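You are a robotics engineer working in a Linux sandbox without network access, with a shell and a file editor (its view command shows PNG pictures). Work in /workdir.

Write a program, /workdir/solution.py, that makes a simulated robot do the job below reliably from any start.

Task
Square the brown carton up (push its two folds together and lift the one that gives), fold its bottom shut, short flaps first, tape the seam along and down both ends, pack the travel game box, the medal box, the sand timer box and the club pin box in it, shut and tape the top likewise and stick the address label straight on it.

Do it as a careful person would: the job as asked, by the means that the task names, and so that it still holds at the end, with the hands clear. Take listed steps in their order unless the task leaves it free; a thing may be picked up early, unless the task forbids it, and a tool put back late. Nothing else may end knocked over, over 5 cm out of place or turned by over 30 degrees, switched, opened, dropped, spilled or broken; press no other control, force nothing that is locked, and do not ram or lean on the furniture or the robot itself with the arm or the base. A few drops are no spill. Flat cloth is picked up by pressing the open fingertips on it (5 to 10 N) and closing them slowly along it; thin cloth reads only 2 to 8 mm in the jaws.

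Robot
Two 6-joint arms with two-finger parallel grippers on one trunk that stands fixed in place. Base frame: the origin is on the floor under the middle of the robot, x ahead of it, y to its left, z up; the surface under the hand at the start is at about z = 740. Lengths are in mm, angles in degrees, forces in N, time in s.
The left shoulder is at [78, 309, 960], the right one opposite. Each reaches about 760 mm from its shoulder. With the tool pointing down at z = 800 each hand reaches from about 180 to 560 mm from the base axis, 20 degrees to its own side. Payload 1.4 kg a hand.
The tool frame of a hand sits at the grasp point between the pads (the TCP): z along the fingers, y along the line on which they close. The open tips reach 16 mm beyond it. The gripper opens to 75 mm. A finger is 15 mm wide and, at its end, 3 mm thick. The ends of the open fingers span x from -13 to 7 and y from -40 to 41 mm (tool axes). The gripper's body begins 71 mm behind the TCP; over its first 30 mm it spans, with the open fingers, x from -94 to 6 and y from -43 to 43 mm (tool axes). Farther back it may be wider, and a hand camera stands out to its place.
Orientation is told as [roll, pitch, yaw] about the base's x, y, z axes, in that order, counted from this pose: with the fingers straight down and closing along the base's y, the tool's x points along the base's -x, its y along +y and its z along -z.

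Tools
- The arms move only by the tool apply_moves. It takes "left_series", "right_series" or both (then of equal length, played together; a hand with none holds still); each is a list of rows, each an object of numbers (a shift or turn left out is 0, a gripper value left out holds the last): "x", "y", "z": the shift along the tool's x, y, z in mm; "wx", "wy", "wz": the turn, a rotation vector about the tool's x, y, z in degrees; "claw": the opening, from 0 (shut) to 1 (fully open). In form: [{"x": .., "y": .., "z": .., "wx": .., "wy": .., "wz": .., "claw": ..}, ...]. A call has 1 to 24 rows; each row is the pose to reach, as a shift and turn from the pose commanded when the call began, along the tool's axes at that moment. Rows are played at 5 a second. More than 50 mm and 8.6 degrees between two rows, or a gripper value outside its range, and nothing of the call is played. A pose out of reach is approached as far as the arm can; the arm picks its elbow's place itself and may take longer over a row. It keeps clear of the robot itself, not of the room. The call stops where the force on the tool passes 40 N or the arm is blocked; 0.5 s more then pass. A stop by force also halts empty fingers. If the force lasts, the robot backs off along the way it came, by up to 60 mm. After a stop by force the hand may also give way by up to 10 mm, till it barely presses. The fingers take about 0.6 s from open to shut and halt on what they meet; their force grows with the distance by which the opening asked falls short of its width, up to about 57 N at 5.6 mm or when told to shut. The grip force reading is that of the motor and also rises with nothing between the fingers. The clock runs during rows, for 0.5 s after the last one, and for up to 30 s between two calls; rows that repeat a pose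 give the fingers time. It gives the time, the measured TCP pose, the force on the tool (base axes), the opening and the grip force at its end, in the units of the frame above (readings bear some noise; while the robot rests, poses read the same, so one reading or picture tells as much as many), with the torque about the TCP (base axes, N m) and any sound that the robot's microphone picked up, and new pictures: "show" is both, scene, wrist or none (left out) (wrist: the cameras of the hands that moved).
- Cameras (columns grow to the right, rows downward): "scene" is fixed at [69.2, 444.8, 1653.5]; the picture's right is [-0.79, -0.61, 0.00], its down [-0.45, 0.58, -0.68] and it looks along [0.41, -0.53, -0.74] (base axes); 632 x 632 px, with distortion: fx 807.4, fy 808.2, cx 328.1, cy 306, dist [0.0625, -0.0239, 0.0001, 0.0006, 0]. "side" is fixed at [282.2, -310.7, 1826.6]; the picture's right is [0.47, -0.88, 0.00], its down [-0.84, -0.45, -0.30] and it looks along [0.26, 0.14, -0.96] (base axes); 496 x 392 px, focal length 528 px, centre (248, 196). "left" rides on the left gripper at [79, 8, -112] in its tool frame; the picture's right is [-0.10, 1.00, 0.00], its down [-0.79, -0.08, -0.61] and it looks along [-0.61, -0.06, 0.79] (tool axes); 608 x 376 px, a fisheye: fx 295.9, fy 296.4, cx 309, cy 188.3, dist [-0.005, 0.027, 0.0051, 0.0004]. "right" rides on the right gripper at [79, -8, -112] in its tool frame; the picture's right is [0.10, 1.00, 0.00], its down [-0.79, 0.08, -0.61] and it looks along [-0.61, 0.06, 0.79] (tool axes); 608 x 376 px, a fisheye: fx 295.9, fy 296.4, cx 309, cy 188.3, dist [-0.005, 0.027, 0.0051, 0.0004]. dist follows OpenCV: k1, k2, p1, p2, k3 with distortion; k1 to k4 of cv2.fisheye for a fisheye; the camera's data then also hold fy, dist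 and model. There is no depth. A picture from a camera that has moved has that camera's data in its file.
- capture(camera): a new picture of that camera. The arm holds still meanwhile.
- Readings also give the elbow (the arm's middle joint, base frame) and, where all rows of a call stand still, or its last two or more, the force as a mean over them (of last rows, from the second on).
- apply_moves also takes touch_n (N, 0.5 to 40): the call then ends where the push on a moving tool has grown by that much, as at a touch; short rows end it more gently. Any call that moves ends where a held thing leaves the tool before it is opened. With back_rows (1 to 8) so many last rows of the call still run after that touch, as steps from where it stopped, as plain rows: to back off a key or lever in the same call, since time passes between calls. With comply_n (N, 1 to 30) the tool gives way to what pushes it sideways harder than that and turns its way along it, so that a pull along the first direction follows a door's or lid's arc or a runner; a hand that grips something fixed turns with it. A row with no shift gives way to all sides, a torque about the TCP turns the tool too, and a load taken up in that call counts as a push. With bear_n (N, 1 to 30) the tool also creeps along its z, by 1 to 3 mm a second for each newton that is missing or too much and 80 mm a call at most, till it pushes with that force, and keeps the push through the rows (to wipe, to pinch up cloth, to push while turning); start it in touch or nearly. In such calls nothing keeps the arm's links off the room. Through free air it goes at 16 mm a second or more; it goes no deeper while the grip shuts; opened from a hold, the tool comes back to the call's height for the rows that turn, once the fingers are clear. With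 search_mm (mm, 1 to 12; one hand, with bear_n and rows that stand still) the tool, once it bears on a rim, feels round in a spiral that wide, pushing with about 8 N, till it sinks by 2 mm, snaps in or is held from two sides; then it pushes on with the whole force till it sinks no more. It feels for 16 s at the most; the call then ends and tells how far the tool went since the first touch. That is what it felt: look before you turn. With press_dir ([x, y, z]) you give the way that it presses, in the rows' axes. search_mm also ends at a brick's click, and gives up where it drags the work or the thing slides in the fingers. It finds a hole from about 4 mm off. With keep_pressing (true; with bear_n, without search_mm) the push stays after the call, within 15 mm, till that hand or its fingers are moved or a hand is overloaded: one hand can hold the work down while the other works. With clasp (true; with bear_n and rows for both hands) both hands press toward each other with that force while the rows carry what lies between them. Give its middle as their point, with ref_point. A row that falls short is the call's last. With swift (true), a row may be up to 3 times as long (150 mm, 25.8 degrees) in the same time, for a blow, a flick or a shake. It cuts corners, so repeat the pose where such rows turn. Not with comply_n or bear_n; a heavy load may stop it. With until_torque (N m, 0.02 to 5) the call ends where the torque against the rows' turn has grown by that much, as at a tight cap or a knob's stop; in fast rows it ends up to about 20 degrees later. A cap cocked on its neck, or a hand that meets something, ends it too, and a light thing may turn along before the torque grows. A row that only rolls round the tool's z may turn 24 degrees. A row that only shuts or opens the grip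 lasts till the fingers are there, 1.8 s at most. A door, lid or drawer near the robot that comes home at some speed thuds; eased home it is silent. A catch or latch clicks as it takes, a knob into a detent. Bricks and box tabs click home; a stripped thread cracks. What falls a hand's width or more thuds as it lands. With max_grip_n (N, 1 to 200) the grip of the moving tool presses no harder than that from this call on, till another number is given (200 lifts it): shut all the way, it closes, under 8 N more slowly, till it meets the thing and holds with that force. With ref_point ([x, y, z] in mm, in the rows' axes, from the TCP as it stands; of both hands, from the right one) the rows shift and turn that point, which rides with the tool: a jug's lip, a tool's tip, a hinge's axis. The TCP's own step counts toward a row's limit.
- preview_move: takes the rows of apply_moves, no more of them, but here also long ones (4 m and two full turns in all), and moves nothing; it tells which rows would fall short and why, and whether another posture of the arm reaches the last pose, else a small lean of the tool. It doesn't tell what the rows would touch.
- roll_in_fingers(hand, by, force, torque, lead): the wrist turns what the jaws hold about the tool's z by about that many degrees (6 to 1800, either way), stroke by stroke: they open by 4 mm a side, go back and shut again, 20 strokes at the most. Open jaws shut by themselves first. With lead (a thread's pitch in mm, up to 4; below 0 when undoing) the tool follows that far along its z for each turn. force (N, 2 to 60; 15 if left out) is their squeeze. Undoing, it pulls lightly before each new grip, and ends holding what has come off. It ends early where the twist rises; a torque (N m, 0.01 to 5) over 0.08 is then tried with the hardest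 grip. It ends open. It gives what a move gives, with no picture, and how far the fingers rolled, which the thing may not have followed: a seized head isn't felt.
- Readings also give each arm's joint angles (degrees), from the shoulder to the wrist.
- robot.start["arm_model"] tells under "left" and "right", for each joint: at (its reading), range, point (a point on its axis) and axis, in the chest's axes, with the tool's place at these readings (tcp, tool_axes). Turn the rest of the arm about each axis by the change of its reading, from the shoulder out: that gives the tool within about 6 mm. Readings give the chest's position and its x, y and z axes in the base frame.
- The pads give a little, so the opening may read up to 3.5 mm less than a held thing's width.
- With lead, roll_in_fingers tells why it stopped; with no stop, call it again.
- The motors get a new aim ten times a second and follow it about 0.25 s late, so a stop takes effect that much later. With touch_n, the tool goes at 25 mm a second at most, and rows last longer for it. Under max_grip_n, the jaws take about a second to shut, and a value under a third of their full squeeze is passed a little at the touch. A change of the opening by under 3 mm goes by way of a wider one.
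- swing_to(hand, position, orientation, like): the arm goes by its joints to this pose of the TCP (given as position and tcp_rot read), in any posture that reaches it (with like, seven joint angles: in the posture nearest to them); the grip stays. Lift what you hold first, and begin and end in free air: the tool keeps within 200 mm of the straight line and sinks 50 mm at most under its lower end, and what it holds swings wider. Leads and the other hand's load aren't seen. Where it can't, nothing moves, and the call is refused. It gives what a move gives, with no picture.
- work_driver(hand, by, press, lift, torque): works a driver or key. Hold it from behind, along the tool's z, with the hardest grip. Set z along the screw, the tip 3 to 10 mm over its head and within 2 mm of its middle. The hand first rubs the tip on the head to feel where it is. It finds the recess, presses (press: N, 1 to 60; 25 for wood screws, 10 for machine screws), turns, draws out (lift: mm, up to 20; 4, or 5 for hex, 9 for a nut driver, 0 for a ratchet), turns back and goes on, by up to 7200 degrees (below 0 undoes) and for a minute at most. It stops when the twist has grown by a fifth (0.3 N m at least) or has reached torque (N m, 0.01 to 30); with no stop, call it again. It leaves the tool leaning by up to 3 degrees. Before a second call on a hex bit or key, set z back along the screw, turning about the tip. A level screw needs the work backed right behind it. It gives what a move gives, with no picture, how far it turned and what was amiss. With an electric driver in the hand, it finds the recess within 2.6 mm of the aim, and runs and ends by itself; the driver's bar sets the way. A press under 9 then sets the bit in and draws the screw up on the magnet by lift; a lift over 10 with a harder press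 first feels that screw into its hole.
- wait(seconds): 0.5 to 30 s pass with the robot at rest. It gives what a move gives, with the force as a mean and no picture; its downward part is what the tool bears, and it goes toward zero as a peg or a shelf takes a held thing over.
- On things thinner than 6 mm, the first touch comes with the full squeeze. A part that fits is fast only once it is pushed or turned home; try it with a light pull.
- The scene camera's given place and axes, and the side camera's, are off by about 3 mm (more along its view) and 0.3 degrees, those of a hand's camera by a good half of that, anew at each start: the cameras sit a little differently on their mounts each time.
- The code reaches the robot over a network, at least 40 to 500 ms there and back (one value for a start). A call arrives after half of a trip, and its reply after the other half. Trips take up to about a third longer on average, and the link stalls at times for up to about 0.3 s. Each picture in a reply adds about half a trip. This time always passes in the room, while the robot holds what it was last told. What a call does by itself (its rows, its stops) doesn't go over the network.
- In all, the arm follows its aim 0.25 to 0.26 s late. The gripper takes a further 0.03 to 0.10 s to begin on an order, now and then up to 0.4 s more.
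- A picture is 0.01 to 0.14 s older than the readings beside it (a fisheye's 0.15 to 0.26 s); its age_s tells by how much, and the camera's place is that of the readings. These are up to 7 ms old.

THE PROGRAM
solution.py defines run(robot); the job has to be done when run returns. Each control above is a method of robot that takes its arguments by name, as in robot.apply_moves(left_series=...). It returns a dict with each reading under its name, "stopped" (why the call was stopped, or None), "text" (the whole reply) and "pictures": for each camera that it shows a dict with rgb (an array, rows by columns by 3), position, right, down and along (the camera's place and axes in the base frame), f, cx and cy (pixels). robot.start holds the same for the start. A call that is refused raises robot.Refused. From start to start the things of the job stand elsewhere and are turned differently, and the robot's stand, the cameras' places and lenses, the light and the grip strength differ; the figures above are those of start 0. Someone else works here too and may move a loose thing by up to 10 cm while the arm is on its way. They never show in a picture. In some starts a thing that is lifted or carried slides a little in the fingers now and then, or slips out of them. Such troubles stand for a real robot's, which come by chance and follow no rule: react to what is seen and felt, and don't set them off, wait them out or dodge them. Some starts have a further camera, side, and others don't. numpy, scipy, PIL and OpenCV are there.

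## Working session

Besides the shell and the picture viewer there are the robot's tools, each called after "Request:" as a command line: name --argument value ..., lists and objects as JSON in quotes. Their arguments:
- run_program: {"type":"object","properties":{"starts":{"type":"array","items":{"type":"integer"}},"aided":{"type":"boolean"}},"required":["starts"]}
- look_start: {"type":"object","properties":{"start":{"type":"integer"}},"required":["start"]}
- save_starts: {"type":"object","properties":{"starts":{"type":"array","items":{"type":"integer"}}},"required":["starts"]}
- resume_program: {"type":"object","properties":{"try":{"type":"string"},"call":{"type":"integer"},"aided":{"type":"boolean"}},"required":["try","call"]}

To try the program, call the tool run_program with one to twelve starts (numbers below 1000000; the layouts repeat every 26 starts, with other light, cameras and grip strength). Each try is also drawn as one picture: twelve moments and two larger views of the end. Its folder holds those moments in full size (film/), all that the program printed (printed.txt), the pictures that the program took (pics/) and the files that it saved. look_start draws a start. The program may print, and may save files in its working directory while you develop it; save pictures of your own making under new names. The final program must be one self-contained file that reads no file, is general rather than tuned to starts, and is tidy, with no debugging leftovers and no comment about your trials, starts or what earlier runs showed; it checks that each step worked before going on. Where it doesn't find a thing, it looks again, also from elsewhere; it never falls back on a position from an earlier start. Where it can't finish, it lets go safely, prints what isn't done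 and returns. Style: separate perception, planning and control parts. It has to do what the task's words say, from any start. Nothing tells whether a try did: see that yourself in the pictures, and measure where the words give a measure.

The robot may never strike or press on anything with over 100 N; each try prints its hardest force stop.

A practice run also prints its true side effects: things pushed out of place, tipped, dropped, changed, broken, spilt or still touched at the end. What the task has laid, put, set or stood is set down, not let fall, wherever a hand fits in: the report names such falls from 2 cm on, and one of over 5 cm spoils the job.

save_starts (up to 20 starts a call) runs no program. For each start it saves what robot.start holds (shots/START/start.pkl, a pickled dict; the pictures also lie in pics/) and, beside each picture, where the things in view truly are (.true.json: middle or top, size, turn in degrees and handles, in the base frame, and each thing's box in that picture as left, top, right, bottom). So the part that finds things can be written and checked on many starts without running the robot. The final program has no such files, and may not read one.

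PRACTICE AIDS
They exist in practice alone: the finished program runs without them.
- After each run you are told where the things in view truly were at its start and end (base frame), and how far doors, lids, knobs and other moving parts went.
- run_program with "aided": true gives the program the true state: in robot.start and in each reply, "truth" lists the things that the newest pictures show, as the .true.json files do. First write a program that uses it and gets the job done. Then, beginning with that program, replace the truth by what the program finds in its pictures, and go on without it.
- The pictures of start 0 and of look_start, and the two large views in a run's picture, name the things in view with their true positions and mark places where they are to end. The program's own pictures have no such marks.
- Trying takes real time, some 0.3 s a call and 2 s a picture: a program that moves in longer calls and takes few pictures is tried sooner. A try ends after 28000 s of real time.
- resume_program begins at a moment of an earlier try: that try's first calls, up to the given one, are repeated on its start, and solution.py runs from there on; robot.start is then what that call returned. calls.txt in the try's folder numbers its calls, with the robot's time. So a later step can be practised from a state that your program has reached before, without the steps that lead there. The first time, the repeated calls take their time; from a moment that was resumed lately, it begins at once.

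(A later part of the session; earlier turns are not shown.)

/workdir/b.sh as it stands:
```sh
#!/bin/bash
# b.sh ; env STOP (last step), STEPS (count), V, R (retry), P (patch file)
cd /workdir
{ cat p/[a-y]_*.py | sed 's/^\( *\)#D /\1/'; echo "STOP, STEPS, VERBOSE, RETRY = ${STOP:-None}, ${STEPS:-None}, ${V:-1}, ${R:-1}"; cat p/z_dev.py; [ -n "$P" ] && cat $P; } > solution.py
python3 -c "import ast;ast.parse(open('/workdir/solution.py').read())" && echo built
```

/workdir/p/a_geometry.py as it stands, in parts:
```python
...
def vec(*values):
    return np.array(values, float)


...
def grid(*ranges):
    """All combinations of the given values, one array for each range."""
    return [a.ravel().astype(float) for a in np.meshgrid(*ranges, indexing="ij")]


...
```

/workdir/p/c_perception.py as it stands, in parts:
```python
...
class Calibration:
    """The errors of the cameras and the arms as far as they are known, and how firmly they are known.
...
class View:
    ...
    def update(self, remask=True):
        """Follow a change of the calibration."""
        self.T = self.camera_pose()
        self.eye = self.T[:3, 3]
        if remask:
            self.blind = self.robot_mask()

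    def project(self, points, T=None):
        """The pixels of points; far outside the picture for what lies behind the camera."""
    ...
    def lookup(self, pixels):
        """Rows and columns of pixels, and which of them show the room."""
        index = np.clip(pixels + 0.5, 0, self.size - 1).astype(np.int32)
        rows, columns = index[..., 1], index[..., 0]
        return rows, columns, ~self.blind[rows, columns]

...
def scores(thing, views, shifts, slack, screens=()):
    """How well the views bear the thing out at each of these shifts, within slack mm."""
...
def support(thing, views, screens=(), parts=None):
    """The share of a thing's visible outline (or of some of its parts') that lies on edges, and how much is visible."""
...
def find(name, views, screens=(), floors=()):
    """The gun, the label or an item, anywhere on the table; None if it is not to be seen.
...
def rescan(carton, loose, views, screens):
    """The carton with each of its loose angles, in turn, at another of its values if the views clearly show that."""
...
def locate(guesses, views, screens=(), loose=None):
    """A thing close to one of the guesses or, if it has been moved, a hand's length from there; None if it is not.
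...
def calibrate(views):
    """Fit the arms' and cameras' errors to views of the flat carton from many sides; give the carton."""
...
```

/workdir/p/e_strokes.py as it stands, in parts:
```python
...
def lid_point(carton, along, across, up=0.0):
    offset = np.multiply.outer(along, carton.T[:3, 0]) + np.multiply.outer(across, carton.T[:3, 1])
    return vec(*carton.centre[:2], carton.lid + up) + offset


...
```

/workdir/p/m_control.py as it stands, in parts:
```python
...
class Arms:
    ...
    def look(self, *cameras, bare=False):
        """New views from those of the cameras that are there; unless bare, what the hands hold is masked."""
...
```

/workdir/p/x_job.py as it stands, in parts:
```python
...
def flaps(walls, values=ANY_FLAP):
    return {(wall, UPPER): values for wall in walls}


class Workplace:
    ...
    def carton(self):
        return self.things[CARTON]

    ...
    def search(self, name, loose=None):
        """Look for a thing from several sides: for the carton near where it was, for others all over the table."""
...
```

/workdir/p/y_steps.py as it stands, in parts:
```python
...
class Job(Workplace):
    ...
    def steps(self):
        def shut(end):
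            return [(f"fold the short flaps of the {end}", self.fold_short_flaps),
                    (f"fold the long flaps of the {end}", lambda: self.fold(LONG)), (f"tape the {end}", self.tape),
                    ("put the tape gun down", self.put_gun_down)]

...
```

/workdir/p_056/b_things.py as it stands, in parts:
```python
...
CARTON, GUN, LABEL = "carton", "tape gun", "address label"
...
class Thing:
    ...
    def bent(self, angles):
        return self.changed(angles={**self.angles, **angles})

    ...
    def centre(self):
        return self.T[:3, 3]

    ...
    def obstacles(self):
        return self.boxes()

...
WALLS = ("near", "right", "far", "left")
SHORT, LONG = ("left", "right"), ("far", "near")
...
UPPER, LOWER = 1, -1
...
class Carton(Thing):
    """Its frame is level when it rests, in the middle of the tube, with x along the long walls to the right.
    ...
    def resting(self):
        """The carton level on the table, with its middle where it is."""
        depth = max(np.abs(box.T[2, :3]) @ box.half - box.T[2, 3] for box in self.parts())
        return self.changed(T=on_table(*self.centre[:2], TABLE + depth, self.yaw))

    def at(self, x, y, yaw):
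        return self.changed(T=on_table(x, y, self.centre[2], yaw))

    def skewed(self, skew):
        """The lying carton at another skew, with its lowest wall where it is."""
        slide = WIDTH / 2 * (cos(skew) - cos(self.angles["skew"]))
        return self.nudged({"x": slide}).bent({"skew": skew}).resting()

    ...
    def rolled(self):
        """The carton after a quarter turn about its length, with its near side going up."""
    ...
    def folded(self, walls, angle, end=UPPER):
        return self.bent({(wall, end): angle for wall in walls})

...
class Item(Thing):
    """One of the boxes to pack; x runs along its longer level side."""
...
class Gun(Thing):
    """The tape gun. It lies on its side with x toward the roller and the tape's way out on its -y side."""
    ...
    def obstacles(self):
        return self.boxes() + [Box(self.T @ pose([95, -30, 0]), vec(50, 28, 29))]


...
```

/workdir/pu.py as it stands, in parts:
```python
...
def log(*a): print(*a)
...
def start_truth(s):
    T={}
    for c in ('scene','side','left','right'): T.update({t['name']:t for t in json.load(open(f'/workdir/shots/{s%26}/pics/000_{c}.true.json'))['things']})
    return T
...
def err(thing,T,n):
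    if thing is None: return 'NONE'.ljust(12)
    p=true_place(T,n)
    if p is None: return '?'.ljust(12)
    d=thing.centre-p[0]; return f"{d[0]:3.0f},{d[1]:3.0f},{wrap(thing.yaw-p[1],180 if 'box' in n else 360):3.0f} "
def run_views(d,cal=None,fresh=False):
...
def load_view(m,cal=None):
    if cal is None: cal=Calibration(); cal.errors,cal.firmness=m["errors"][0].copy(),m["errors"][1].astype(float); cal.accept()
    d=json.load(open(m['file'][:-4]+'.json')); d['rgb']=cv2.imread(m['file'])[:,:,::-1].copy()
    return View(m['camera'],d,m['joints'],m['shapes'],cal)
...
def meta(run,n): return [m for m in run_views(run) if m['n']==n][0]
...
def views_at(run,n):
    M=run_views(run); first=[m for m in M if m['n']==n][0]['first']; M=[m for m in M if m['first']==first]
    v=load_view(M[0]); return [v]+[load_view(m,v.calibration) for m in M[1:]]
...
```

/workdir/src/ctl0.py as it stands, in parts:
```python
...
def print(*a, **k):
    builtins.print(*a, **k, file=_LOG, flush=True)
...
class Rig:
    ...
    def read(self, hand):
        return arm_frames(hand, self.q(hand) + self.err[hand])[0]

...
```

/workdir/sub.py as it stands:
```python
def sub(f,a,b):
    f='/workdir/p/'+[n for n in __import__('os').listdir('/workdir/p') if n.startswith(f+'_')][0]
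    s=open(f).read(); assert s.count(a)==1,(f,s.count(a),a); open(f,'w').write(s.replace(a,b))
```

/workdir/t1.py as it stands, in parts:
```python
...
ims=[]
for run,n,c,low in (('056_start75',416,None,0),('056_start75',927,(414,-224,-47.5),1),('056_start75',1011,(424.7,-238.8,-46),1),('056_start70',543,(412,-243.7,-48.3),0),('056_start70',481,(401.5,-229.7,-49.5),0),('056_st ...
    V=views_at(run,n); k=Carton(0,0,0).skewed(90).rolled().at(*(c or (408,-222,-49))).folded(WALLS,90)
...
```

```bash
cd /workdir; for s in 056_start70 056_start75 055_start42; do echo $s; grep -nE "tape \(|heard" runs/$s/log.txt | cut -c1-150 | head -48 | tail -44; done | head -140
```

```text
056_start70
242:[432] TEXT ['heard: rip']
243:[432]    tape (-124, 24, 0, (0, 1)) [-1.6  0.  -3.2] [ 0.5  0.6 -0.4] [1.  0.5 1.4]
246:[434] TEXT ['heard: rip']
247:[434]    tape (-95, 12.5, 0, (1, -6)) [ 17.3 -12.3   6.2] [-0.2  0.1 -4.8] [0.9 0.8 1.1]
248:[435] TEXT ['heard: rip']
249:[435]    tape (-60, 12.5, 0, (1, -6)) [ 2.4 -1.5  6.7] [-0.3  0.5 -5.5] [0.9 0.8 1.1]
250:[436] TEXT ['heard: rip']
251:[436]    tape (-20, 12.5, 0, (1, -6)) [-0.2 -0.3  6.2] [-0.3  0.6 -6.2] [0.9 0.8 1.1]
252:[437] TEXT ['heard: rip']
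253:[437]    tape (20, 12.5, 0, (1, -6)) [0.1 0.4 6.3] [-0.4  0.5 -5.7] [0.9 0.8 1.1]
255:[440] TEXT ['heard: rip']
256:[440]    tape (60, 12.5, 0, (1, -6)) [ 1.4 -1.9  5.7] [-0.5  0.1 -5.1] [1.7 2.1 5.3]
257:[441] TEXT ['heard: rip']
258:[441]    tape (100, 12.5, 0, (1, -6)) [21.5  1.  17.3] [-0.2 -0.6 -2.4] [1.7 2.1 5.3]
259:[444] TEXT ['heard: snap']
260:[444]    tape (101, 18, 0) [-16.4  -2.1   3.6] [-0.3 -0.9  1.2] [-0.4 -1.8  5.6]
263:[447]    tape (104, 18, 52) [-12.9   7.    1.1] [ 3.1 -0.8 -3.4] [-0.4 -1.5  5.3]
267:[449]    tape (132, -15, 52) [-2.6  1.1  4.1] [ 3.9 -0.1 -2.4] [-0.4 -1.5  5.3]
268:[450]    tape (126, -15, 52, (-4.9, 0)) [ -8.1  20.5 -10.8] [ 5.4 -3.2 -2.5] [-0.2 -1.7  5.8]
269:[451]    tape (126, -30, 52, (-4.9, -1)) [-9.7 17.7  0.7] [ 5.3 -3.1 -2.8] [-0.2 -1.7  5.8]
270:[452]    tape (126, -45, 52, (-4.9, -1)) [-10.9  16.2   3.8] [ 4.4 -2.8 -1.9] [-0.2 -1.7  5.8]
271:[453]    tape (126, -62, 52, (-4.9, -1)) [-12.3  15.1   2.9] [ 3.9 -2.9 -1.9] [-0.2 -1.7  5.8]
272:[454]    tape (126.0, -62, 45, (-4.9, 0)) [-14.1  14.5   2.4] [ 4.3 -3.3 -2.4] [-0.4 -1.5  5.7]
273:[455]    tape (126.0, -62, 40, (-4.9, 0)) [-15.3  14.6  -1.7] [ 5.1 -3.2 -3.7] [-0.4 -1.5  5.7]
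274:[456]    tape (126.7, -62, 35, (-4.9, 0)) [-16.6   9.   -3.8] [ 7.2 -3.2 -7. ] [-0.4 -1.5  5.7]
275:[457]    tape (128.45, -62, 30, (-4.9, 0)) [-18.3   4.3  -6.3] [  9.2  -2.8 -10.7] [-0.4 -1.5  5.7]
276:[458]    tape (130.2, -62, 25, (-4.9, 0)) [-20.4   0.2  -9.6] [ 7.2 -2.3 -9.8] [-0.4 -1.5  5.7]
277:[459]    tape (131.95, -62, 20, (-4.9, 0)) [-18.8  -2.9 -11.9] [  8.2  -1.3 -11.7] [-0.7 -1.3  5.5]
278:[460]    tape (133.7, -62, 15, (-4.9, 0)) [-23.   -6.1 -18. ] [ 5.5 -1.8 -9.1] [-0.7 -1.3  5.5]
279:[461]    tape (135.45, -62, 10, (-4.9, 0)) [-25.   -0.1 -26.3] [ 4.4 -1.9 -8. ] [-0.7 -1.3  5.5]
305:[513]    tape (-126, -55, 0, (4.9, 0)) [ 2.3 -1.7 -0.2] [-2.8  3.8 -0.6] [1.8 0.7 1.5]
306:[514] TEXT ['heard: rip']
307:[514]    tape (-126, -30, 0, (4.9, 1)) [ 3.1 -1.4  0.1] [-2.8  3.8  0.4] [1.8 0.7 1.5]
308:[515] TEXT ['heard: rip']
309:[515]    tape (-124, 24, 0, (0, 1)) [-2.8  1.3 -5.5] [ 0.5  0.5 -0.6] [1.7 0.6 1.6]
312:[517] TEXT ['heard: snap, rip']
313:[517]    tape (-95, 12.5, 0, (1, -6)) [17.6 -8.2  5.2] [-0.1  0.5 -5. ] [1.7 0.6 1.6]
314:[518] TEXT ['heard: rip']
315:[518]    tape (-60, 12.5, 0, (1, -6)) [ 3.1 -3.2  5.1] [-0.3  0.5 -5.5] [1.7 0.6 1.6]
316:[519] TEXT ['heard: rip']
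317:[519]    tape (-20, 12.5, 0, (1, -6)) [ 0.7 -2.1  5.4] [-0.4  0.4 -5.4] [1.5 1.  1.3]
318:[520] TEXT ['heard: rip']
319:[520]    tape (20, 12.5, 0, (1, -6)) [0.7 0.4 5. ] [-0.4  0.4 -4.9] [1.5 1.  1.3]
321:[523] TEXT ['heard: rip']
056_start75
222:[388]    tape (-124, 24, 0, (0, 1)) [-4.1  0.9 -2.7] [0.1 0.2 0.5] [1.4 0.7 2.7]
225:[390] TEXT ['heard: rip']
226:[390]    tape (-95, 12.5, 0, (1, -6)) [ 17.5 -12.1   3.2] [-0.2  0.  -4.6] [1.2 1.  2.5]
227:[391] TEXT ['heard: rip']
228:[391]    tape (-60, 12.5, 0, (1, -6)) [-2.   2.   2.6] [-0.1  0.8 -6. ] [1.4 0.6 3.1]
229:[392] TEXT ['heard: rip']
230:[392]    tape (-20, 12.5, 0, (1, -6)) [-0.8  1.2  3. ] [-0.3  0.6 -5.8] [1.4 0.6 3.1]
231:[393] TEXT ['heard: rip, rip']
232:[393]    tape (20, 12.5, 0, (1, -6)) [-0.8  0.4  2.9] [-0.3  0.7 -6.3] [1.4 0.6 3.1]
233:[396] TEXT ['heard: rip']
234:[396]    tape (60, 12.5, 0, (1, -6)) [ 2.1 -2.5  2.5] [-0.3  0.4 -5.8] [-1.1 -1.5 -0. ]
235:[397] TEXT ['heard: rip']
236:[397]    tape (100, 12.5, 0, (1, -6)) [ 6.6 -4.6  3. ] [ 0.1  0.3 -6.2] [-1.1 -1.5 -0. ]
237:[399] TEXT ['heard: rip']
238:[400]    tape (101, 18, 0) [-6.8  4.8  2.7] [ 0.1 -0.3  0.5] [-7.7  2.2  6.5]
241:[403]    tape (104, 18, 52) [-4.9  5.1  3.1] [0.2 0.6 1.2] [-8.2  1.4  7.1]
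245:[405]    tape (132, -15, 52) [-1.9  0.6  1.1] [1.  0.6 0.7] [-8.2  1.4  7.1]
246:[406] TEXT ['heard: rip']
247:[406]    tape (126, -15, 52, (-4.9, 0)) [-4.9  7.4 -5.1] [ 1.4 -3.4  0.7] [-8.4  1.5  7. ]
248:[407] TEXT ['heard: rip']
249:[407]    tape (126, -30, 52, (-4.9, -1)) [-3.9  6.9  1.5] [ 1.3 -2.8  1. ] [-8.4  1.5  7. ]
250:[408] TEXT ['heard: rip']
251:[408]    tape (126, -45, 52, (-4.9, -1)) [-3.8  6.6  1. ] [ 2.7 -2.7  0.5] [-8.4  1.5  7. ]
252:[409]    tape (126, -62, 52, (-4.9, -1)) [-4.7  6.3  2.3] [ 1.8 -2.9  0.6] [-8.4  1.5  7. ]
253:[410]    tape (126.0, -62, 45, (-4.9, 0)) [-5.2  7.2 -0.7] [ 3.2 -3.2  0.2] [-8.4  1.5  7. ]
254:[411] TEXT ['heard: snap']
255:[411]    tape (126.0, -62, 40, (-4.9, 0)) [-6.1  5.3 -0.8] [ 2.8 -3.4  0.2] [-8.4  1.5  7. ]
547:[896] TEXT ['heard: rip']
548:[896]    tape (-126, -55, 0, (4.9, 0)) [-0.8 -3.3 -0.1] [-3.1  3.5  0.2] [1.7 0.1 4. ]
549:[897] TEXT ['heard: snap, rip']
550:[897]    tape (-126, -30, 0, (4.9, 1)) [-0.  -3.7  0.6] [-3.7  3.   2.5] [1.7 0.1 4. ]
551:[898] TEXT ['heard: rip']
552:[898]    tape (-124, 24, 0, (0, 1)) [-0.9 -0.2 -1.8] [-0.1 -0.1  1.1] [1.7 0.1 4. ]
555:[900] TEXT ['heard: rip']
556:[900]    tape (-95, 12.5, 0, (1, -6)) [ 18.3 -11.    4.7] [-0.4 -0.1 -4.3] [ 1.8 -0.   4.4]
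557:[901] TEXT ['heard: rip']
558:[901]    tape (-60, 12.5, 0, (1, -6)) [-0.6  3.1  4.5] [-0.1  0.8 -5.9] [ 1.8 -0.   4.4]
559:[902] TEXT ['heard: rip']
560:[902]    tape (-20, 12.5, 0, (1, -6)) [ 1.  -0.4  4.9] [-0.3  0.5 -5.1] [ 1.8 -0.   4.4]
561:[903] TEXT ['heard: rip, rip']
562:[903]    tape (20, 12.5, 0, (1, -6)) [0.2 1.  4.3] [ 0.1  1.  -6.4] [ 1.8 -0.   4.4]
563:[906] TEXT ['heard: rip']
564:[906]    tape (60, 12.5, 0, (1, -6)) [ 3.3 -2.2  4. ] [ 0.3  0.9 -6.8] [-1.4  0.8 -3.6]
565:[907] TEXT ['heard: rip']
055_start42
179:[315]    tape (-124, 24, 0, (0, 1)) [-7.  -0.4 -4.6] [-0.5 -0.2  1.5] [ 0.9 -0.2  2.6]
180:[316] TEXT ['heard: rip']
181:[316]    tape (-95, 12.5, 0, (1, -6)) [ 15.4 -11.7   1.4] [-0.4  0.  -4.8] [0.6 0.2 2.3]
182:[317] TEXT ['heard: rip']
183:[317]    tape (-60, 12.5, 0, (1, -6)) [-3.1  4.1  1.7] [-0.5  0.6 -5.1] [0.6 0.2 2.3]
184:[318] TEXT ['heard: rip']
185:[318]    tape (-20, 12.5, 0, (1, -6)) [-2.   0.5  1.6] [-1.1  0.1 -4.3] [0.6 0.2 2.3]
186:[319] TEXT ['heard: rip']
187:[319]    tape (20, 12.5, 0, (1, -6)) [-1.1  0.2  1.3] [-1.   0.2 -4.8] [ 1.  -0.2  3. ]
188:[322] TEXT ['heard: rip, rip']
189:[322]    tape (60, 12.5, 0, (1, -6)) [-1.3 -0.   1. ] [-1.   0.1 -4.8] [ 1.3 -0.7 -0.1]
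190:[323] TEXT ['heard: rip']
191:[323]    tape (100, 12.5, 0, (1, -6)) [ 0.4 -0.7  0.1] [-1.2 -0.1 -4.1] [ 0.5 -1.3 -0.1]
192:[326]    tape (101, 18, 0) [-1.7  2.9  2.6] [-1.1 -1.1  2.8] [-0.6 -0.6  6. ]
193:[328]    tape (104, 18, 52) [-2.   3.6  1.2] [-0.1  0.5  0.7] [-0.6 -0.6  6. ]
194:[329]    tape (132, -15, 52) [-1.6  1.7 -0.3] [-0.5  0.2  0.3] [-0.6 -0.6  6. ]
195:[330] TEXT ['heard: rip']
196:[330]    tape (126, -15, 52, (-5.5, 0)) [ 0.4 15.4 -3.2] [ 5.7 -2.5  0.6] [-2.6  0.4  5.9]
197:[331] TEXT ['heard: rip']
198:[331]    tape (126, -30, 52, (-5.5, -1)) [-5.9  8.9 -0.3] [ 2.9 -3.5 -0.4] [-2.9  0.6  5.4]
199:[332] TEXT ['heard: rip']
200:[332]    tape (126, -45, 52, (-5.5, -1)) [-6.1  9.4  0.9] [ 3.  -3.2 -0.2] [-2.9  0.6  5.4]
201:[333]    tape (126, -62, 52, (-5.5, -1)) [-6.4  7.9  0.8] [ 3.  -3.4 -0.4] [-2.9  0.6  5.4]
202:[334]    tape (126.0, -62, 45, (-5.5, 0)) [-7.8  8.2  0.1] [ 3.2 -4.1 -0.9] [-2.9  0.5  6.3]
203:[335]    tape (126.0, -62, 40, (-5.5, 0)) [-9.   7.2 -1.1] [ 2.  -4.1 -0.4] [-2.9  0.5  6.3]
204:[336] TEXT ['heard: snap']
205:[336]    tape (126.7, -62, 35, (-5.5, 0)) [-8.3  7.7 -1.6] [ 3.8 -4.2 -2.6] [-2.9  0.5  6.3]
477:[801] TEXT ['heard: rip']
478:[801]    tape (-126, -55, 0, (5, 0)) [ 2.   2.1 -1. ] [-3.1  3.9  0.5] [ 0.8 -0.5  4.4]
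479:[802] TEXT ['heard: rip']
480:[802]    tape (-126, -30, 0, (5, 1)) [-1.8 -2.4 -1.2] [-3.4  3.5  1.5] [ 1.2 -1.   5. ]
481:[803] TEXT ['heard: rip']
482:[803]    tape (-124, 24, 0, (0, 1)) [-4.9  1.2 -3.6] [-0.5 -0.2  0.9] [ 1.2 -1.   5. ]
483:[804] TEXT ['heard: rip']
484:[804]    tape (-95, 12.5, 0, (1, -6)) [ 17.3 -10.8   4.2] [-0.9 -0.3 -4.3] [ 1.2 -1.   5. ]
485:[805] TEXT ['heard: rip']
486:[805]    tape (-60, 12.5, 0, (1, -6)) [ 1.1 -0.   4.3] [-1.1 -0.1 -4.3] [ 1.3 -0.9  5. ]
487:[806] TEXT ['heard: rip']
488:[806]    tape (-20, 12.5, 0, (1, -6)) [-0.7  1.8  3.6] [-1.  -0.  -4.4] [ 1.3 -0.9  5. ]
489:[807] TEXT ['heard: rip, rip']
490:[807]    tape (20, 12.5, 0, (1, -6)) [1.1 1.8 4. ] [-1.2 -0.2 -3.7] [ 1.6 -0.7  5. ]
491:[810] TEXT ['heard: rip']
492:[810]    tape (60, 12.5, 0, (1, -6)) [ 3.2 -1.1  4. ] [-0.7 -0.2 -4.7] [ 0.2 -0.4  0.1]
493:[811] TEXT ['heard: rip']
```

```bash
cd /workdir; cat > t_f.py <<'EOF'
from pu import *
import re
for run,ns in (('056_start75',(416,927,1011)),('056_start70',(543,1099)),('056_start62',(587,1069))):
    L=open(f'runs/{run}/log.txt').read().split('\n')
    for n in ns:
        V=views_at(run,n); first=meta(run,n)['first']
        l=[x for x in L if 'learnt' in x and first<=int(x[1:x.index(']')])<=first+3][0]
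        m=re.search(r'learnt \[(.*?)\] (\S+)',l); c=[float(x) for x in m.group(1).split()]
        car=Carton(0,0,0).skewed(90).rolled().folded(WALLS,90).folded(WALLS,90,LOWER).resting().at(c[0],c[1],float(m.group(2)))
        f=locate([car],V)
        s=rescan(f,flaps(LONG,range(30,71,5)),V,())
        ms=[[round(scores(o,V,np.zeros((1,3)),3)[0]) for o in [f]+[f.bent({(w,UPPER):a}) for a in range(30,71,10)]] for w in LONG]
        print(run,n,[v.camera for v in V],f.centre,round(support(f,V)[0],2),s is f,ms)
    # sprung views: those after folding the long flaps
    for i,l in enumerate(L):
        if '==' in l and 'tape the' in l:
            k=[x for x in L[:i] if 'learnt' in x][-1]; n=int(k[1:k.index(']')])
            m=re.search(r'learnt \[(.*?)\] (\S+)',k); c=[float(x) for x in m.group(1).split()]
            V=[v for v in views_at(run,n) if v.camera!='right']
            car=Carton(0,0,0).skewed(90).rolled().folded(WALLS,90).folded(WALLS,90,LOWER).resting().at(c[0],c[1],float(m.group(2)))
            f=locate([car],V)
            print('   sprung',k[-20:],f and (round(support(f,V)[0],2), rescan(f,flaps(LONG,range(30,71,5)),V,()) is f))
EOF
OMP_NUM_THREADS=1 timeout 500 python3 t_f.py
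```

```text
056_start75 416 ['scene', 'left'] [ 405.8 -217.1  794. ] 0.62 True [[96, 63, 79, 74, 74, 84], [96, 81, 84, 82, 84, 101]]
056_start75 927 ['scene', 'left'] [ 415.9 -226.2  794. ] 0.92 False [[126, 101, 128, 108, 112, 124], [126, 103, 116, 115, 124, 118]]
056_start75 1011 ['scene', 'left'] [ 424.8 -239.4  794. ] 0.81 True [[139, 116, 141, 112, 114, 136], [139, 126, 123, 125, 120, 122]]
   sprung  -51.2 0.92 [52, 50] (np.float64(0.64), True)
   sprung  -47.6 0.93 [52, 51] (np.float64(0.9), False)
056_start70 543 ['scene', 'left'] [ 427.2 -250.5  794. ] 0.64 False [[41, 33, 33, 34, 34, 34], [41, 18, 22, 23, 26, 46]]
056_start70 1099 ['scene', 'left'] [ 418.4 -221.8  794. ] 0.97 True [[68, 67, 66, 67, 67, 67], [68, 35, 44, 42, 46, 55]]
   sprung  -49.7 0.91 [53, 50] (np.float64(0.6), True)
   sprung  -48.6 0.95 [54, 51] (np.float64(0.8), False)
056_start62 587 ['scene', 'left'] [ 405.4 -228.1  794. ] 0.6 False [[48, 43, 44, 47, 54, 54], [48, 27, 40, 32, 35, 54]]
056_start62 1069 ['scene', 'left'] [ 404.4 -214.3  794. ] 0.92 True [[83, 78, 81, 82, 82, 82], [83, 43, 52, 53, 61, 67]]
   sprung  -49.4 0.96 [48, 50] (np.float64(0.7), False)
   sprung  -50.1 0.91 [53, 51] (np.float64(0.78), False)
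```

```bash
cd /workdir; cat t_s3.py | head -40; ls runs | tr '\n' ' '; cat D.sh
```

```text
exec(open('pu.py').read())
V,c,g,l=cached44(26); scr=[l.feeder(),*g.obstacles()]; n='medal box'
print(peaks(colour_map(V,'blue',TABLE+16,scr),50,2))
p,yaw=true_place(start_truth(26),n); it=Item(n,on_table(*p,yaw)); it,=refine([it],[LEVEL_SPREAD],V,FINE,scr)
print(it.centre,support(it,V,scr),tint(it,V,scr),[round(tint(it,[v],scr),2) for v in V])
for v in V:
    r,cc,seen=v.lookup(v.project(paint(it)['blue'])); m=np.median(v.rgb[r,cc],0); print(v.camera,seen.sum(),m,np.log((m[0]+5)/(m[1]+5))*10,np.log((m[2]+5)/(m[1]+5))*10)
003_start2 004_start19 005_start19 006_start19 007_start19 008_start14 008_start19 009_start19 010_start19 011_start19 012_start19 013_start19 014_start19 015_start19 016_start19 017_start19 018_start19 019_start19 020_start19 021_start19 022_start19 023_start19 024_start19 025_start19 026_start19 027_start19 028_start19 029_start19 030_start19 031_start19 032_start19 033_start19 034_start19 035_start19 036_start19 037_start19 038_start19 039_start19 040_start19 041_start19 042_start19 043_start26 043_start27 043_start30 043_start33 043_start36 043_start47 044_start26 044_start27 044_start30 044_start33 044_start36 044_start47 044_start48 044_start51 045_start26 045_start27 045_start30 045_start33 046_start27 047_start27 047_start32 047_start38 047_start46 048_start38 049_start27 050_start27 050_start30 050_start32 050_start38 051_start27 052_start38 053_start38 054_start27 054_start30 054_start32 054_start37 055_start27 055_start28 055_start32 055_start42 056_start52 056_start62 056_start70 056_start75 #!/bin/bash
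# D.sh 'list': dry runs on two cores
cd /workdir; export OMP_NUM_THREADS=1
timeout 560 python3 dry.py "list(${1:-range(26)})[0::2]" > d0.txt 2>&1 &
timeout 560 python3 dry.py "list(${1:-range(26)})[1::2]" > d1.txt 2>&1; wait
sort -n d0.txt d1.txt | sed 's/  */ /g; s/<lambda>>//; s/cheapest>//g; s/Trouble//; s/(405,-205, -52)//' | cut -c1-${W:-260}
```

```bash
cd /workdir; sed -n 62,150p p/c_perception.py | grep -n "self.log\b\|def lookup\|def coloured\|smooth" -A2 | head -50; cat > t_f.py <<'EOF'
from pu import *
import re
def sat(v,P):
    r,c,seen=v.lookup(v.project(P)); L=v.log[r,c]
    return np.where(seen,L[...,0]-L[...,2],np.nan), np.where(seen,L[...,1],np.nan)
def model(l,bottom):
    m=re.search(r'learnt \[(.*?)\] (\S+)',l); c=[float(x) for x in m.group(1).split()]
    car=Carton(0,0,0).skewed(90).rolled().folded(WALLS,90)
    if not bottom: car=car.folded(WALLS,90,LOWER)
    return car.resting().at(c[0],c[1],float(m.group(2)))
def report(car,V):
    for v in V:
        al=np.arange(-90,91,20.)
        S={a:sat(v,lid_point(car,al,a+0*al))[0] for a in (-50,-12,12,50)}
        print('      ',v.camera,np.round((S[-12]-S[-50])*100),np.round((S[12]-S[50])*100))
for run in sorted(glob.glob('runs/05[56]_start*')):
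    run=run[5:]; L=open(f'runs/{run}/log.txt').read().split('\n')
    for i,l in enumerate(L):
        if '==' in l and ('tape the' in l or 'put the tape gun down' in l):
            k=[x for x in L[:i] if 'learnt' in x][-1]; n=int(k[1:k.index(']')])
            bottom=not any('== 7' in x for x in L[:i+1])
            try: V=[v for v in views_at(run,n) if v.camera!='right']
            except Exception as e: print(run,n,'no views'); continue
            car=model(k,bottom); f=locate([car],V)
            print(run,n,'SPRUNG' if 'tape the' in l else 'TAPED',f and round(support(f,V)[0],2))
            report(f or car,V)
EOF
OMP_NUM_THREADS=1 timeout 500 python3 t_f.py 2>&1 | sed 's/\.//g; s/  */ /g'
```

```text
14:        self.log = cv2.GaussianBlur(np.log(self.rgb.astype(np.float32) + 20), (0, 0), 1.0)
15-        self.masks, self.edge_maps = {}, None
16-        self.update()
--
78:    def lookup(self, pixels):
79-        """Rows and columns of pixels, and which of them show the room."""
80-        index = np.clip(pixels + 0.5, 0, self.size - 1).astype(np.int32)
--
84:    def coloured(self, colour):
85-        if colour not in self.masks:
86:            smooth = cv2.GaussianBlur(self.rgb, (0, 0), 1.0).astype(np.float32)
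87:            red, green, blue = np.moveaxis(np.log(smooth + 5), -1, 0)
88:            mask = np.uint8(COLOURS[colour](red - green, blue - green, smooth.max(2)))
89-            self.masks[colour] = cv2.morphologyEx(mask, cv2.MORPH_CLOSE, np.ones((7, 7), np.uint8)) > 0
055_start27 239 SPRUNG 088
 scene [ -2 8 -3 -36 -43 -36 9 10 6 5] [nan nan nan nan -8 -8 -5 -3 -3 -2]
 left [ nan 16 18 nan nan -12 15 19 17 11] [nan -2 -2 -1 -2 -1 -1 0 -0 nan]
055_start27 718 SPRUNG 079
 scene [ 11 6 29 24 -13 -42 6 6 5 2] [nan nan nan nan nan -6 nan nan nan -1]
 left [28 20 12 8 nan nan 18 21 13 9] [nan 0 -0 -1 -1 -1 -2 -1 -1 -1]
055_start28 292 SPRUNG 088
 scene [ 6 5 -3 -9 -7 -8 -3 -4 -2 -2] [ -5 -1 -8 -58 -63 -65 -9 -1 -2 -1]
 left [nan 11 9 nan nan nan 5 10 16 16] [nan -1 -1 -2 -2 -1 -0 -2 0 nan]
055_start32 275 SPRUNG 092
 scene [ 2 -1 -0 -1 -1 -1 -1 1 -1 8] [ 2 1 2 2 -24 -59 -66 -8 5 1]
 left [ nan 16 nan nan nan -35 22 17 18 11] [nan -2 -1 -0 -3 -2 0 2 1 nan]
055_start42 261 SPRUNG 088
 scene [ -5 7 1 -54 -58 -54 11 11 9 5] [-9 nan nan -9 -8 -7 -5 -6 -4 -3]
 left [20 16 11 nan nan nan 8 18 17 11] [nan 0 -1 -0 1 -0 0 -1 -1 nan]
055_start42 766 SPRUNG 08
 scene [ 1 7 -2 15 -3 -58 -21 8 6 5] [ nan 7 -7 -10 -11 -9 nan nan 5 2]
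 left [ 39 4 -11 -20 nan nan -6 18 12 10] [nan -2 -2 -1 -1 -0 -1 -0 -1 -1]
056_start62 502 SPRUNG 091
 scene [ 1 9 3 -55 -48 -49 4 11 9 5] [nan nan nan nan nan nan nan nan -0 -2]
 left [24 21 27 nan nan nan nan 23 20 8] [nan -2 -2 -4 -2 0 -0 -1 -1 nan]
056_start62 587 TAPED 095
 scene [nan nan nan nan nan nan 57 59 59 61] [45 46 nan nan 53 53 nan nan nan nan]
 left [nan 52 53 55 58 58 58 59 60 65] [47 46 48 50 47 51 53 54 57 nan]
056_start62 1003 SPRUNG 078
 scene [ 14 9 -9 -15 -15 -61 7 10 8 4] [nan nan nan -2 -1 nan nan nan nan 1]
 left [nan nan nan nan nan nan nan nan nan 1] [nan 2 1 -2 -3 -1 1 2 -0 -1]
056_start62 1069 TAPED 092
 scene [nan nan nan nan nan nan 52 54 56 57] [nan 45 nan nan 51 51 54 56 55 56]
 left [nan 48 52 51 53 54 56 54 60 61] [nan 49 51 47 49 53 56 56 55 53]
056_start70 333 SPRUNG 085
 scene [ nan nan -3 -41 -15 nan nan nan nan 5] [nan nan nan nan nan nan nan nan nan nan]
 left [24 nan nan 4 nan nan nan 10 3 -8] [nan -0 0 -1 -1 -1 0 1 -1 nan]
056_start70 543 TAPED 091
 scene [nan nan nan nan nan nan nan nan nan nan] [nan nan nan nan nan nan nan nan nan nan]
 left [52 51 54 55 55 58 61 60 60 59] [nan 47 50 49 50 54 53 54 57 56]
056_start70 1037 SPRUNG 08
 scene [nan nan nan -6 nan nan nan 8 10 2] [nan nan nan nan nan nan nan nan nan -2]
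 left [nan 16 17 8 nan nan 16 16 17 7] [nan -0 -1 -0 -0 -0 -1 -1 -1 nan]
056_start70 1099 TAPED 097
 scene [nan nan nan nan nan nan 56 58 56 58] [nan nan nan nan nan 58 57 nan nan nan]
 left [nan 49 52 52 52 55 55 58 59 60] [nan 47 49 52 53 54 54 56 56 nan]
056_start75 331 SPRUNG 09
 scene [nan nan nan nan -2 -1 -1 1 1 9] [nan nan nan 17 17 18 9 30 18 24]
 left [13 13 16 nan nan nan 14 17 18 11] [nan -1 -1 -1 -0 0 1 -0 1 nan]
056_start75 416 TAPED 087
 scene [65 69 75 78 77 77 78 75 75 72] [60 69 77 76 73 77 74 71 70 69]
 left [nan 52 54 55 57 59 60 60 61 65] [nan 50 52 52 52 53 52 56 57 58]
056_start75 861 SPRUNG 09
 scene [nan nan nan 1 -1 -3 2 -1 0 -4] [ nan nan -8 -12 -13 -7 -3 1 -6 -5]
 left [ 4 3 4 -9 -9 nan 7 8 6 8] [nan -1 -1 -0 -1 -0 0 -2 -1 nan]
056_start75 1011 TAPED 081
 scene [64 67 72 74 74 76 75 68 72 68] [62 71 77 71 78 73 75 72 74 68]
 left [71 64 60 58 57 58 56 56 55 52] [70 65 61 62 61 58 59 58 57 57]
```

```bash
cd /workdir; cat > /tmp/e2.py <<'EOF'
import sys; sys.path.insert(0,'/workdir')
from sub import sub
fn='''def lid_point(carton, along, across, up=0.0):
    offset = np.multiply.outer(along, carton.T[:3, 0]) + np.multiply.outer(across, carton.T[:3, 1])
    return vec(*carton.centre[:2], carton.lid + up) + offset


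'''
sub('e',fn,'')
sub('b','class Gun(Thing):',fn+'class Gun(Thing):')
sub('c','''def rescan(carton,''','''def shows_tape(carton, views):
    """Whether most of what shows of the seam has a deeper colour, on both sides, than the board farther out."""
    def depth(view, across):
        rows, columns, seen = view.lookup(view.project(lid_point(carton, along, side * across)))
        return np.where(seen, view.log[rows, columns, 0] - view.log[rows, columns, 2], np.nan)

    along, side = grid(range(-90, 91, 20), (-1, 1))
    gain = np.fmax.reduce([depth(view, 12) - depth(view, 50) for view in views])
    return np.sum(gain > 0.28) >= np.sum(gain <= 0.28)


def rescan(carton,''')
sub('y','''        sprung = rescan(self.carton, flaps(LONG, range(30, 71, 5)), arms.look("scene", "left"), self.screens(CARTON))
        if not whole or sprung is not self.carton:
''','''        if not whole or not shows_tape(self.carton, arms.look("scene", "left")):
''')
EOF
python3 /tmp/e2.py; sed -i 's/            report(f or car,V)/            print("     ",shows_tape(f or car,V))/' t_f.py; OMP_NUM_THREADS=1 timeout 500 python3 t_f.py 2>&1 | paste - - | sed 's/  */ /g' ; cat > t_s4.py <<'EOF'
from pu import *
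for run,s in (('056_start52',52),('055_start28',28),('056_start70',70)):
    M=run_views(run); V=[]; 
    M=M[:12]; cal=Calibration(); V=[load_view(m,cal) for m in M]
    t0=time.time(); c=calibrate(V); T=start_truth(s)
    things={CARTON:c}
    for names in ((GUN,LABEL),Item.SIZES):
        screens=[b for t in things.values() if t for b in t.obstacles()]*(GUN in things)
        things.update({n:find(n,V,screens) for n in names})
    print(run,[err(t,T,'brown carton' if n==CARTON else n) for n,t in things.items()],round(time.time()-t0))
EOF
OMP_NUM_THREADS=1 timeout 500 python3 t_s4.py
```

```text
055_start27 239 SPRUNG 0.88	 False
055_start27 718 SPRUNG 0.79	 False
055_start28 292 SPRUNG 0.88	 False
055_start32 275 SPRUNG 0.92	 False
055_start42 261 SPRUNG 0.88	 False
055_start42 766 SPRUNG 0.8	 False
056_start62 502 SPRUNG 0.91	 False
056_start62 587 TAPED 0.95	 True
056_start62 1003 SPRUNG 0.78	 False
056_start62 1069 TAPED 0.92	 True
056_start70 333 SPRUNG 0.85	 False
056_start70 543 TAPED 0.91	 True
056_start70 1037 SPRUNG 0.8	 False
056_start70 1099 TAPED 0.97	 True
056_start75 331 SPRUNG 0.9	 False
056_start75 416 TAPED 0.87	 True
056_start75 861 SPRUNG 0.9	 False
056_start75 1011 TAPED 0.81	 True
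056_start52 [' -1, -0, -0 ', '?           ', ' -1, -2, -0 ', '  1, -1, -1 ', ' -1, -1, -0 ', '  3, -0, -0 ', '  2, -1, -0 '] 9
055_start28 [' -3,  2,  0 ', '?           ', ' -5,  1, -0 ', ' -2,  2,  0 ', '  2, -0, -1 ', '  1, -1,  0 ', ' -2,  1, -0 '] 10
056_start70 [' -2, -1, -0 ', '?           ', ' -3, -2,  1 ', ' -3, -2,  0 ', ' -2, -1, -0 ', ' -3, -2, -0 ', ' -3, -3,  1 '] 11
```

```bash
cd /workdir; W=200 ./D.sh
```

```text
 0 (435,-220, -50)(435,-175, -95) meR saL clL taR taR FAIL [tape the bottom] ValueError('zero-size array to reduction operation fmax which has no identity') tape>shows_tape:515 | 233 calls 74 pics 478
 1 (405,-220, -50)(405,-175, -95) trL taR taR FAIL [tape the bottom] ValueError('zero-size array to reduction operation fmax which has no identity') tape>shows_tape:515 | 210 calls 66 pics 441s cpu 6
 2 (405,-220, -50)(405,-175, -95) trL meL taR taR FAIL [tape the bottom] ValueError('zero-size array to reduction operation fmax which has no identity') tape>shows_tape:515 | 220 calls 70 pics 449s cp
 3 (405,-220, -50)(405,-175, -95) trL meL clL S(454,-189, -91)(434,-189, -82) taR taR FAIL [tape the bottom] ValueError('zero-size array to reduction operation fmax which has no identity') tape>shows_
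 4 (405,-220, -50)(405,-175, -95) trL meL saL clL S(495,-218, -9)(455,-218, -82) taR taR FAIL [tape the bottom] ValueError('zero-size array to reduction operation fmax which has no identity') tape>sho
 5 (405,-220, -50)(405,-175, -95) meL S(525,-186, -78)(505,-166, -82) taR taR FAIL [tape the bottom] ValueError('zero-size array to reduction operation fmax which has no identity') tape>shows_tape:515
 6 (405,-220, -50)(405,-175, -95) trR meL taR taR FAIL [tape the bottom] ValueError('zero-size array to reduction operation fmax which has no identity') tape>shows_tape:515 | 223 calls 70 pics 463s cp
 7 (405,-220, -50)(405,-175, -95) trL meL taR taR FAIL [tape the bottom] ValueError('zero-size array to reduction operation fmax which has no identity') tape>shows_tape:515 | 221 calls 70 pics 453s cp
 8 (405,-220, -50)(405,-175, -95) trL S(444,-133, -50)(444,-133, -82) taR taR FAIL [tape the bottom] ValueError('zero-size array to reduction operation fmax which has no identity') tape>shows_tape:515
 9 (445,-220, -50)(445,-175, -95) trR meL saL clL taR taR FAIL [tape the bottom] ValueError('zero-size array to reduction operation fmax which has no identity') tape>shows_tape:515 | 243 calls 78 pics
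10 (405,-220, -50)(405,-175, -95) trL meR clL S(491,-333, -74)(471,-293, -88) taR taR FAIL [tape the bottom] ValueError('zero-size array to reduction operation fmax which has no identity') tape>shows_
11 (405,-220, -50)(405,-175, -95) trL meL taR taR FAIL [tape the bottom] ValueError('zero-size array to reduction operation fmax which has no identity') tape>shows_tape:515 | 222 calls 70 pics 459s cp
12 (405,-220, -50)(405,-175, -95) trL saL clL S(440,-278, -75)(440,-258, -82) taR FAIL [tape the bottom] ValueError('zero-size array to reduction operation fmax which has no identity') tape>shows_tape
13 (405,-220, -50)(405,-175, -95) trL meL saL clL taR FAIL [tape the bottom] ValueError('zero-size array to reduction operation fmax which has no identity') tape>shows_tape:515 | 231 calls 74 pics 470
14 (405,-220, -50)(405,-175, -95) meL saL taR taR FAIL [tape the bottom] ValueError('zero-size array to reduction operation fmax which has no identity') tape>shows_tape:515 | 220 calls 70 pics 445s cp
15 (405,-220, -50)(405,-175, -95) trL meR saL S(477,-289, -86)(497,-269, -88) taR taR FAIL [tape the bottom] ValueError('zero-size array to reduction operation fmax which has no identity') tape>shows_
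16 (405,-220, -50)(405,-175, -95) trL saL taR taR FAIL [tape the bottom] ValueError('zero-size array to reduction operation fmax which has no identity') tape>shows_tape:515 | 222 calls 70 pics 459s cp
17 (405,-220, -50)(405,-175, -95) trR meL saL clL S(496,-333, -77)(476,-313, -94) taR FAIL [tape the bottom] ValueError('zero-size array to reduction operation fmax which has no identity') tape>shows_
18 (405,-220, -50)(405,-175, -85) trR meL saL clL S(531,-318, -73)(431,-258, -82) taR taR FAIL [tape the bottom] ValueError('zero-size array to reduction operation fmax which has no identity') tape>sh
19 (405,-220, -50)(390,-175, -85) trL meR clL taR taR FAIL [tape the bottom] ValueError('zero-size array to reduction operation fmax which has no identity') tape>shows_tape:515 | 236 calls 74 pics 487
20 (405,-220, -50)(405,-175, -95) trL meL clL taR taR FAIL [tape the bottom] ValueError('zero-size array to reduction operation fmax which has no identity') tape>shows_tape:515 | 231 calls 74 pics 466
21 (405,-220, -50)(390,-175, -85) trL meL saL clL S(422,-310, -83)(382,-290, -83) taR taR FAIL [tape the bottom] ValueError('zero-size array to reduction operation fmax which has no identity') tape>sh
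22 (405,-220, -50)(405,-175, -95) trL clL S(421,-269, -49)(421,-269, -88) taR taR FAIL [tape the bottom] ValueError('zero-size array to reduction operation fmax which has no identity') tape>shows_tape
23 (405,-220, -50)(405,-175, -95) trL meL clL S(518,-244, -21)(518,-184, -21) S(518,-184, -21)(498,-144, -82) taR taR FAIL [tape the bottom] ValueError('zero-size array to reduction operation fmax whi
24 (405,-220, -50)(405,-175, -95) trL meL taR taR FAIL [tape the bottom] ValueError('zero-size array to reduction operation fmax which has no identity') tape>shows_tape:515 | 221 calls 70 pics 458s cp
25 (405,-220, -50)(405,-175, -95) trL saL S(515,-229, -70)(455,-169, -82) taR taR FAIL [tape the bottom] ValueError('zero-size array to reduction operation fmax which has no identity') tape>shows_tape
```

```bash
cd /workdir; grep -n "shows_label" dry.py; sed -i 's/^\(.*\)shows_label *= *\(.*\)$/&\n\1shows_tape=lambda *a: True/' dry.py; grep -n "shows_" dry.py; timeout 200 python3 dry.py '[3]' | cut -c1-300; cp -r p p_057; R=8 ./b.sh
```

```text
20:shows_label=lambda *a:1; locate=lambda g,*a:g[0]
20:shows_label=lambda *a:1; locate=lambda g,*a:g[0]
21:shows_tape=lambda *a: True
 3 (405,-220, -50)(405,-175, -95) trL meL clL S(454,-189, -91)(434,-189, -82) taR taR S(405,-220, -50)(405,-175, -95) trL trR meL meR saL saR clR taR taR | 576 calls 207 pics 1174s cpu 24
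built
```

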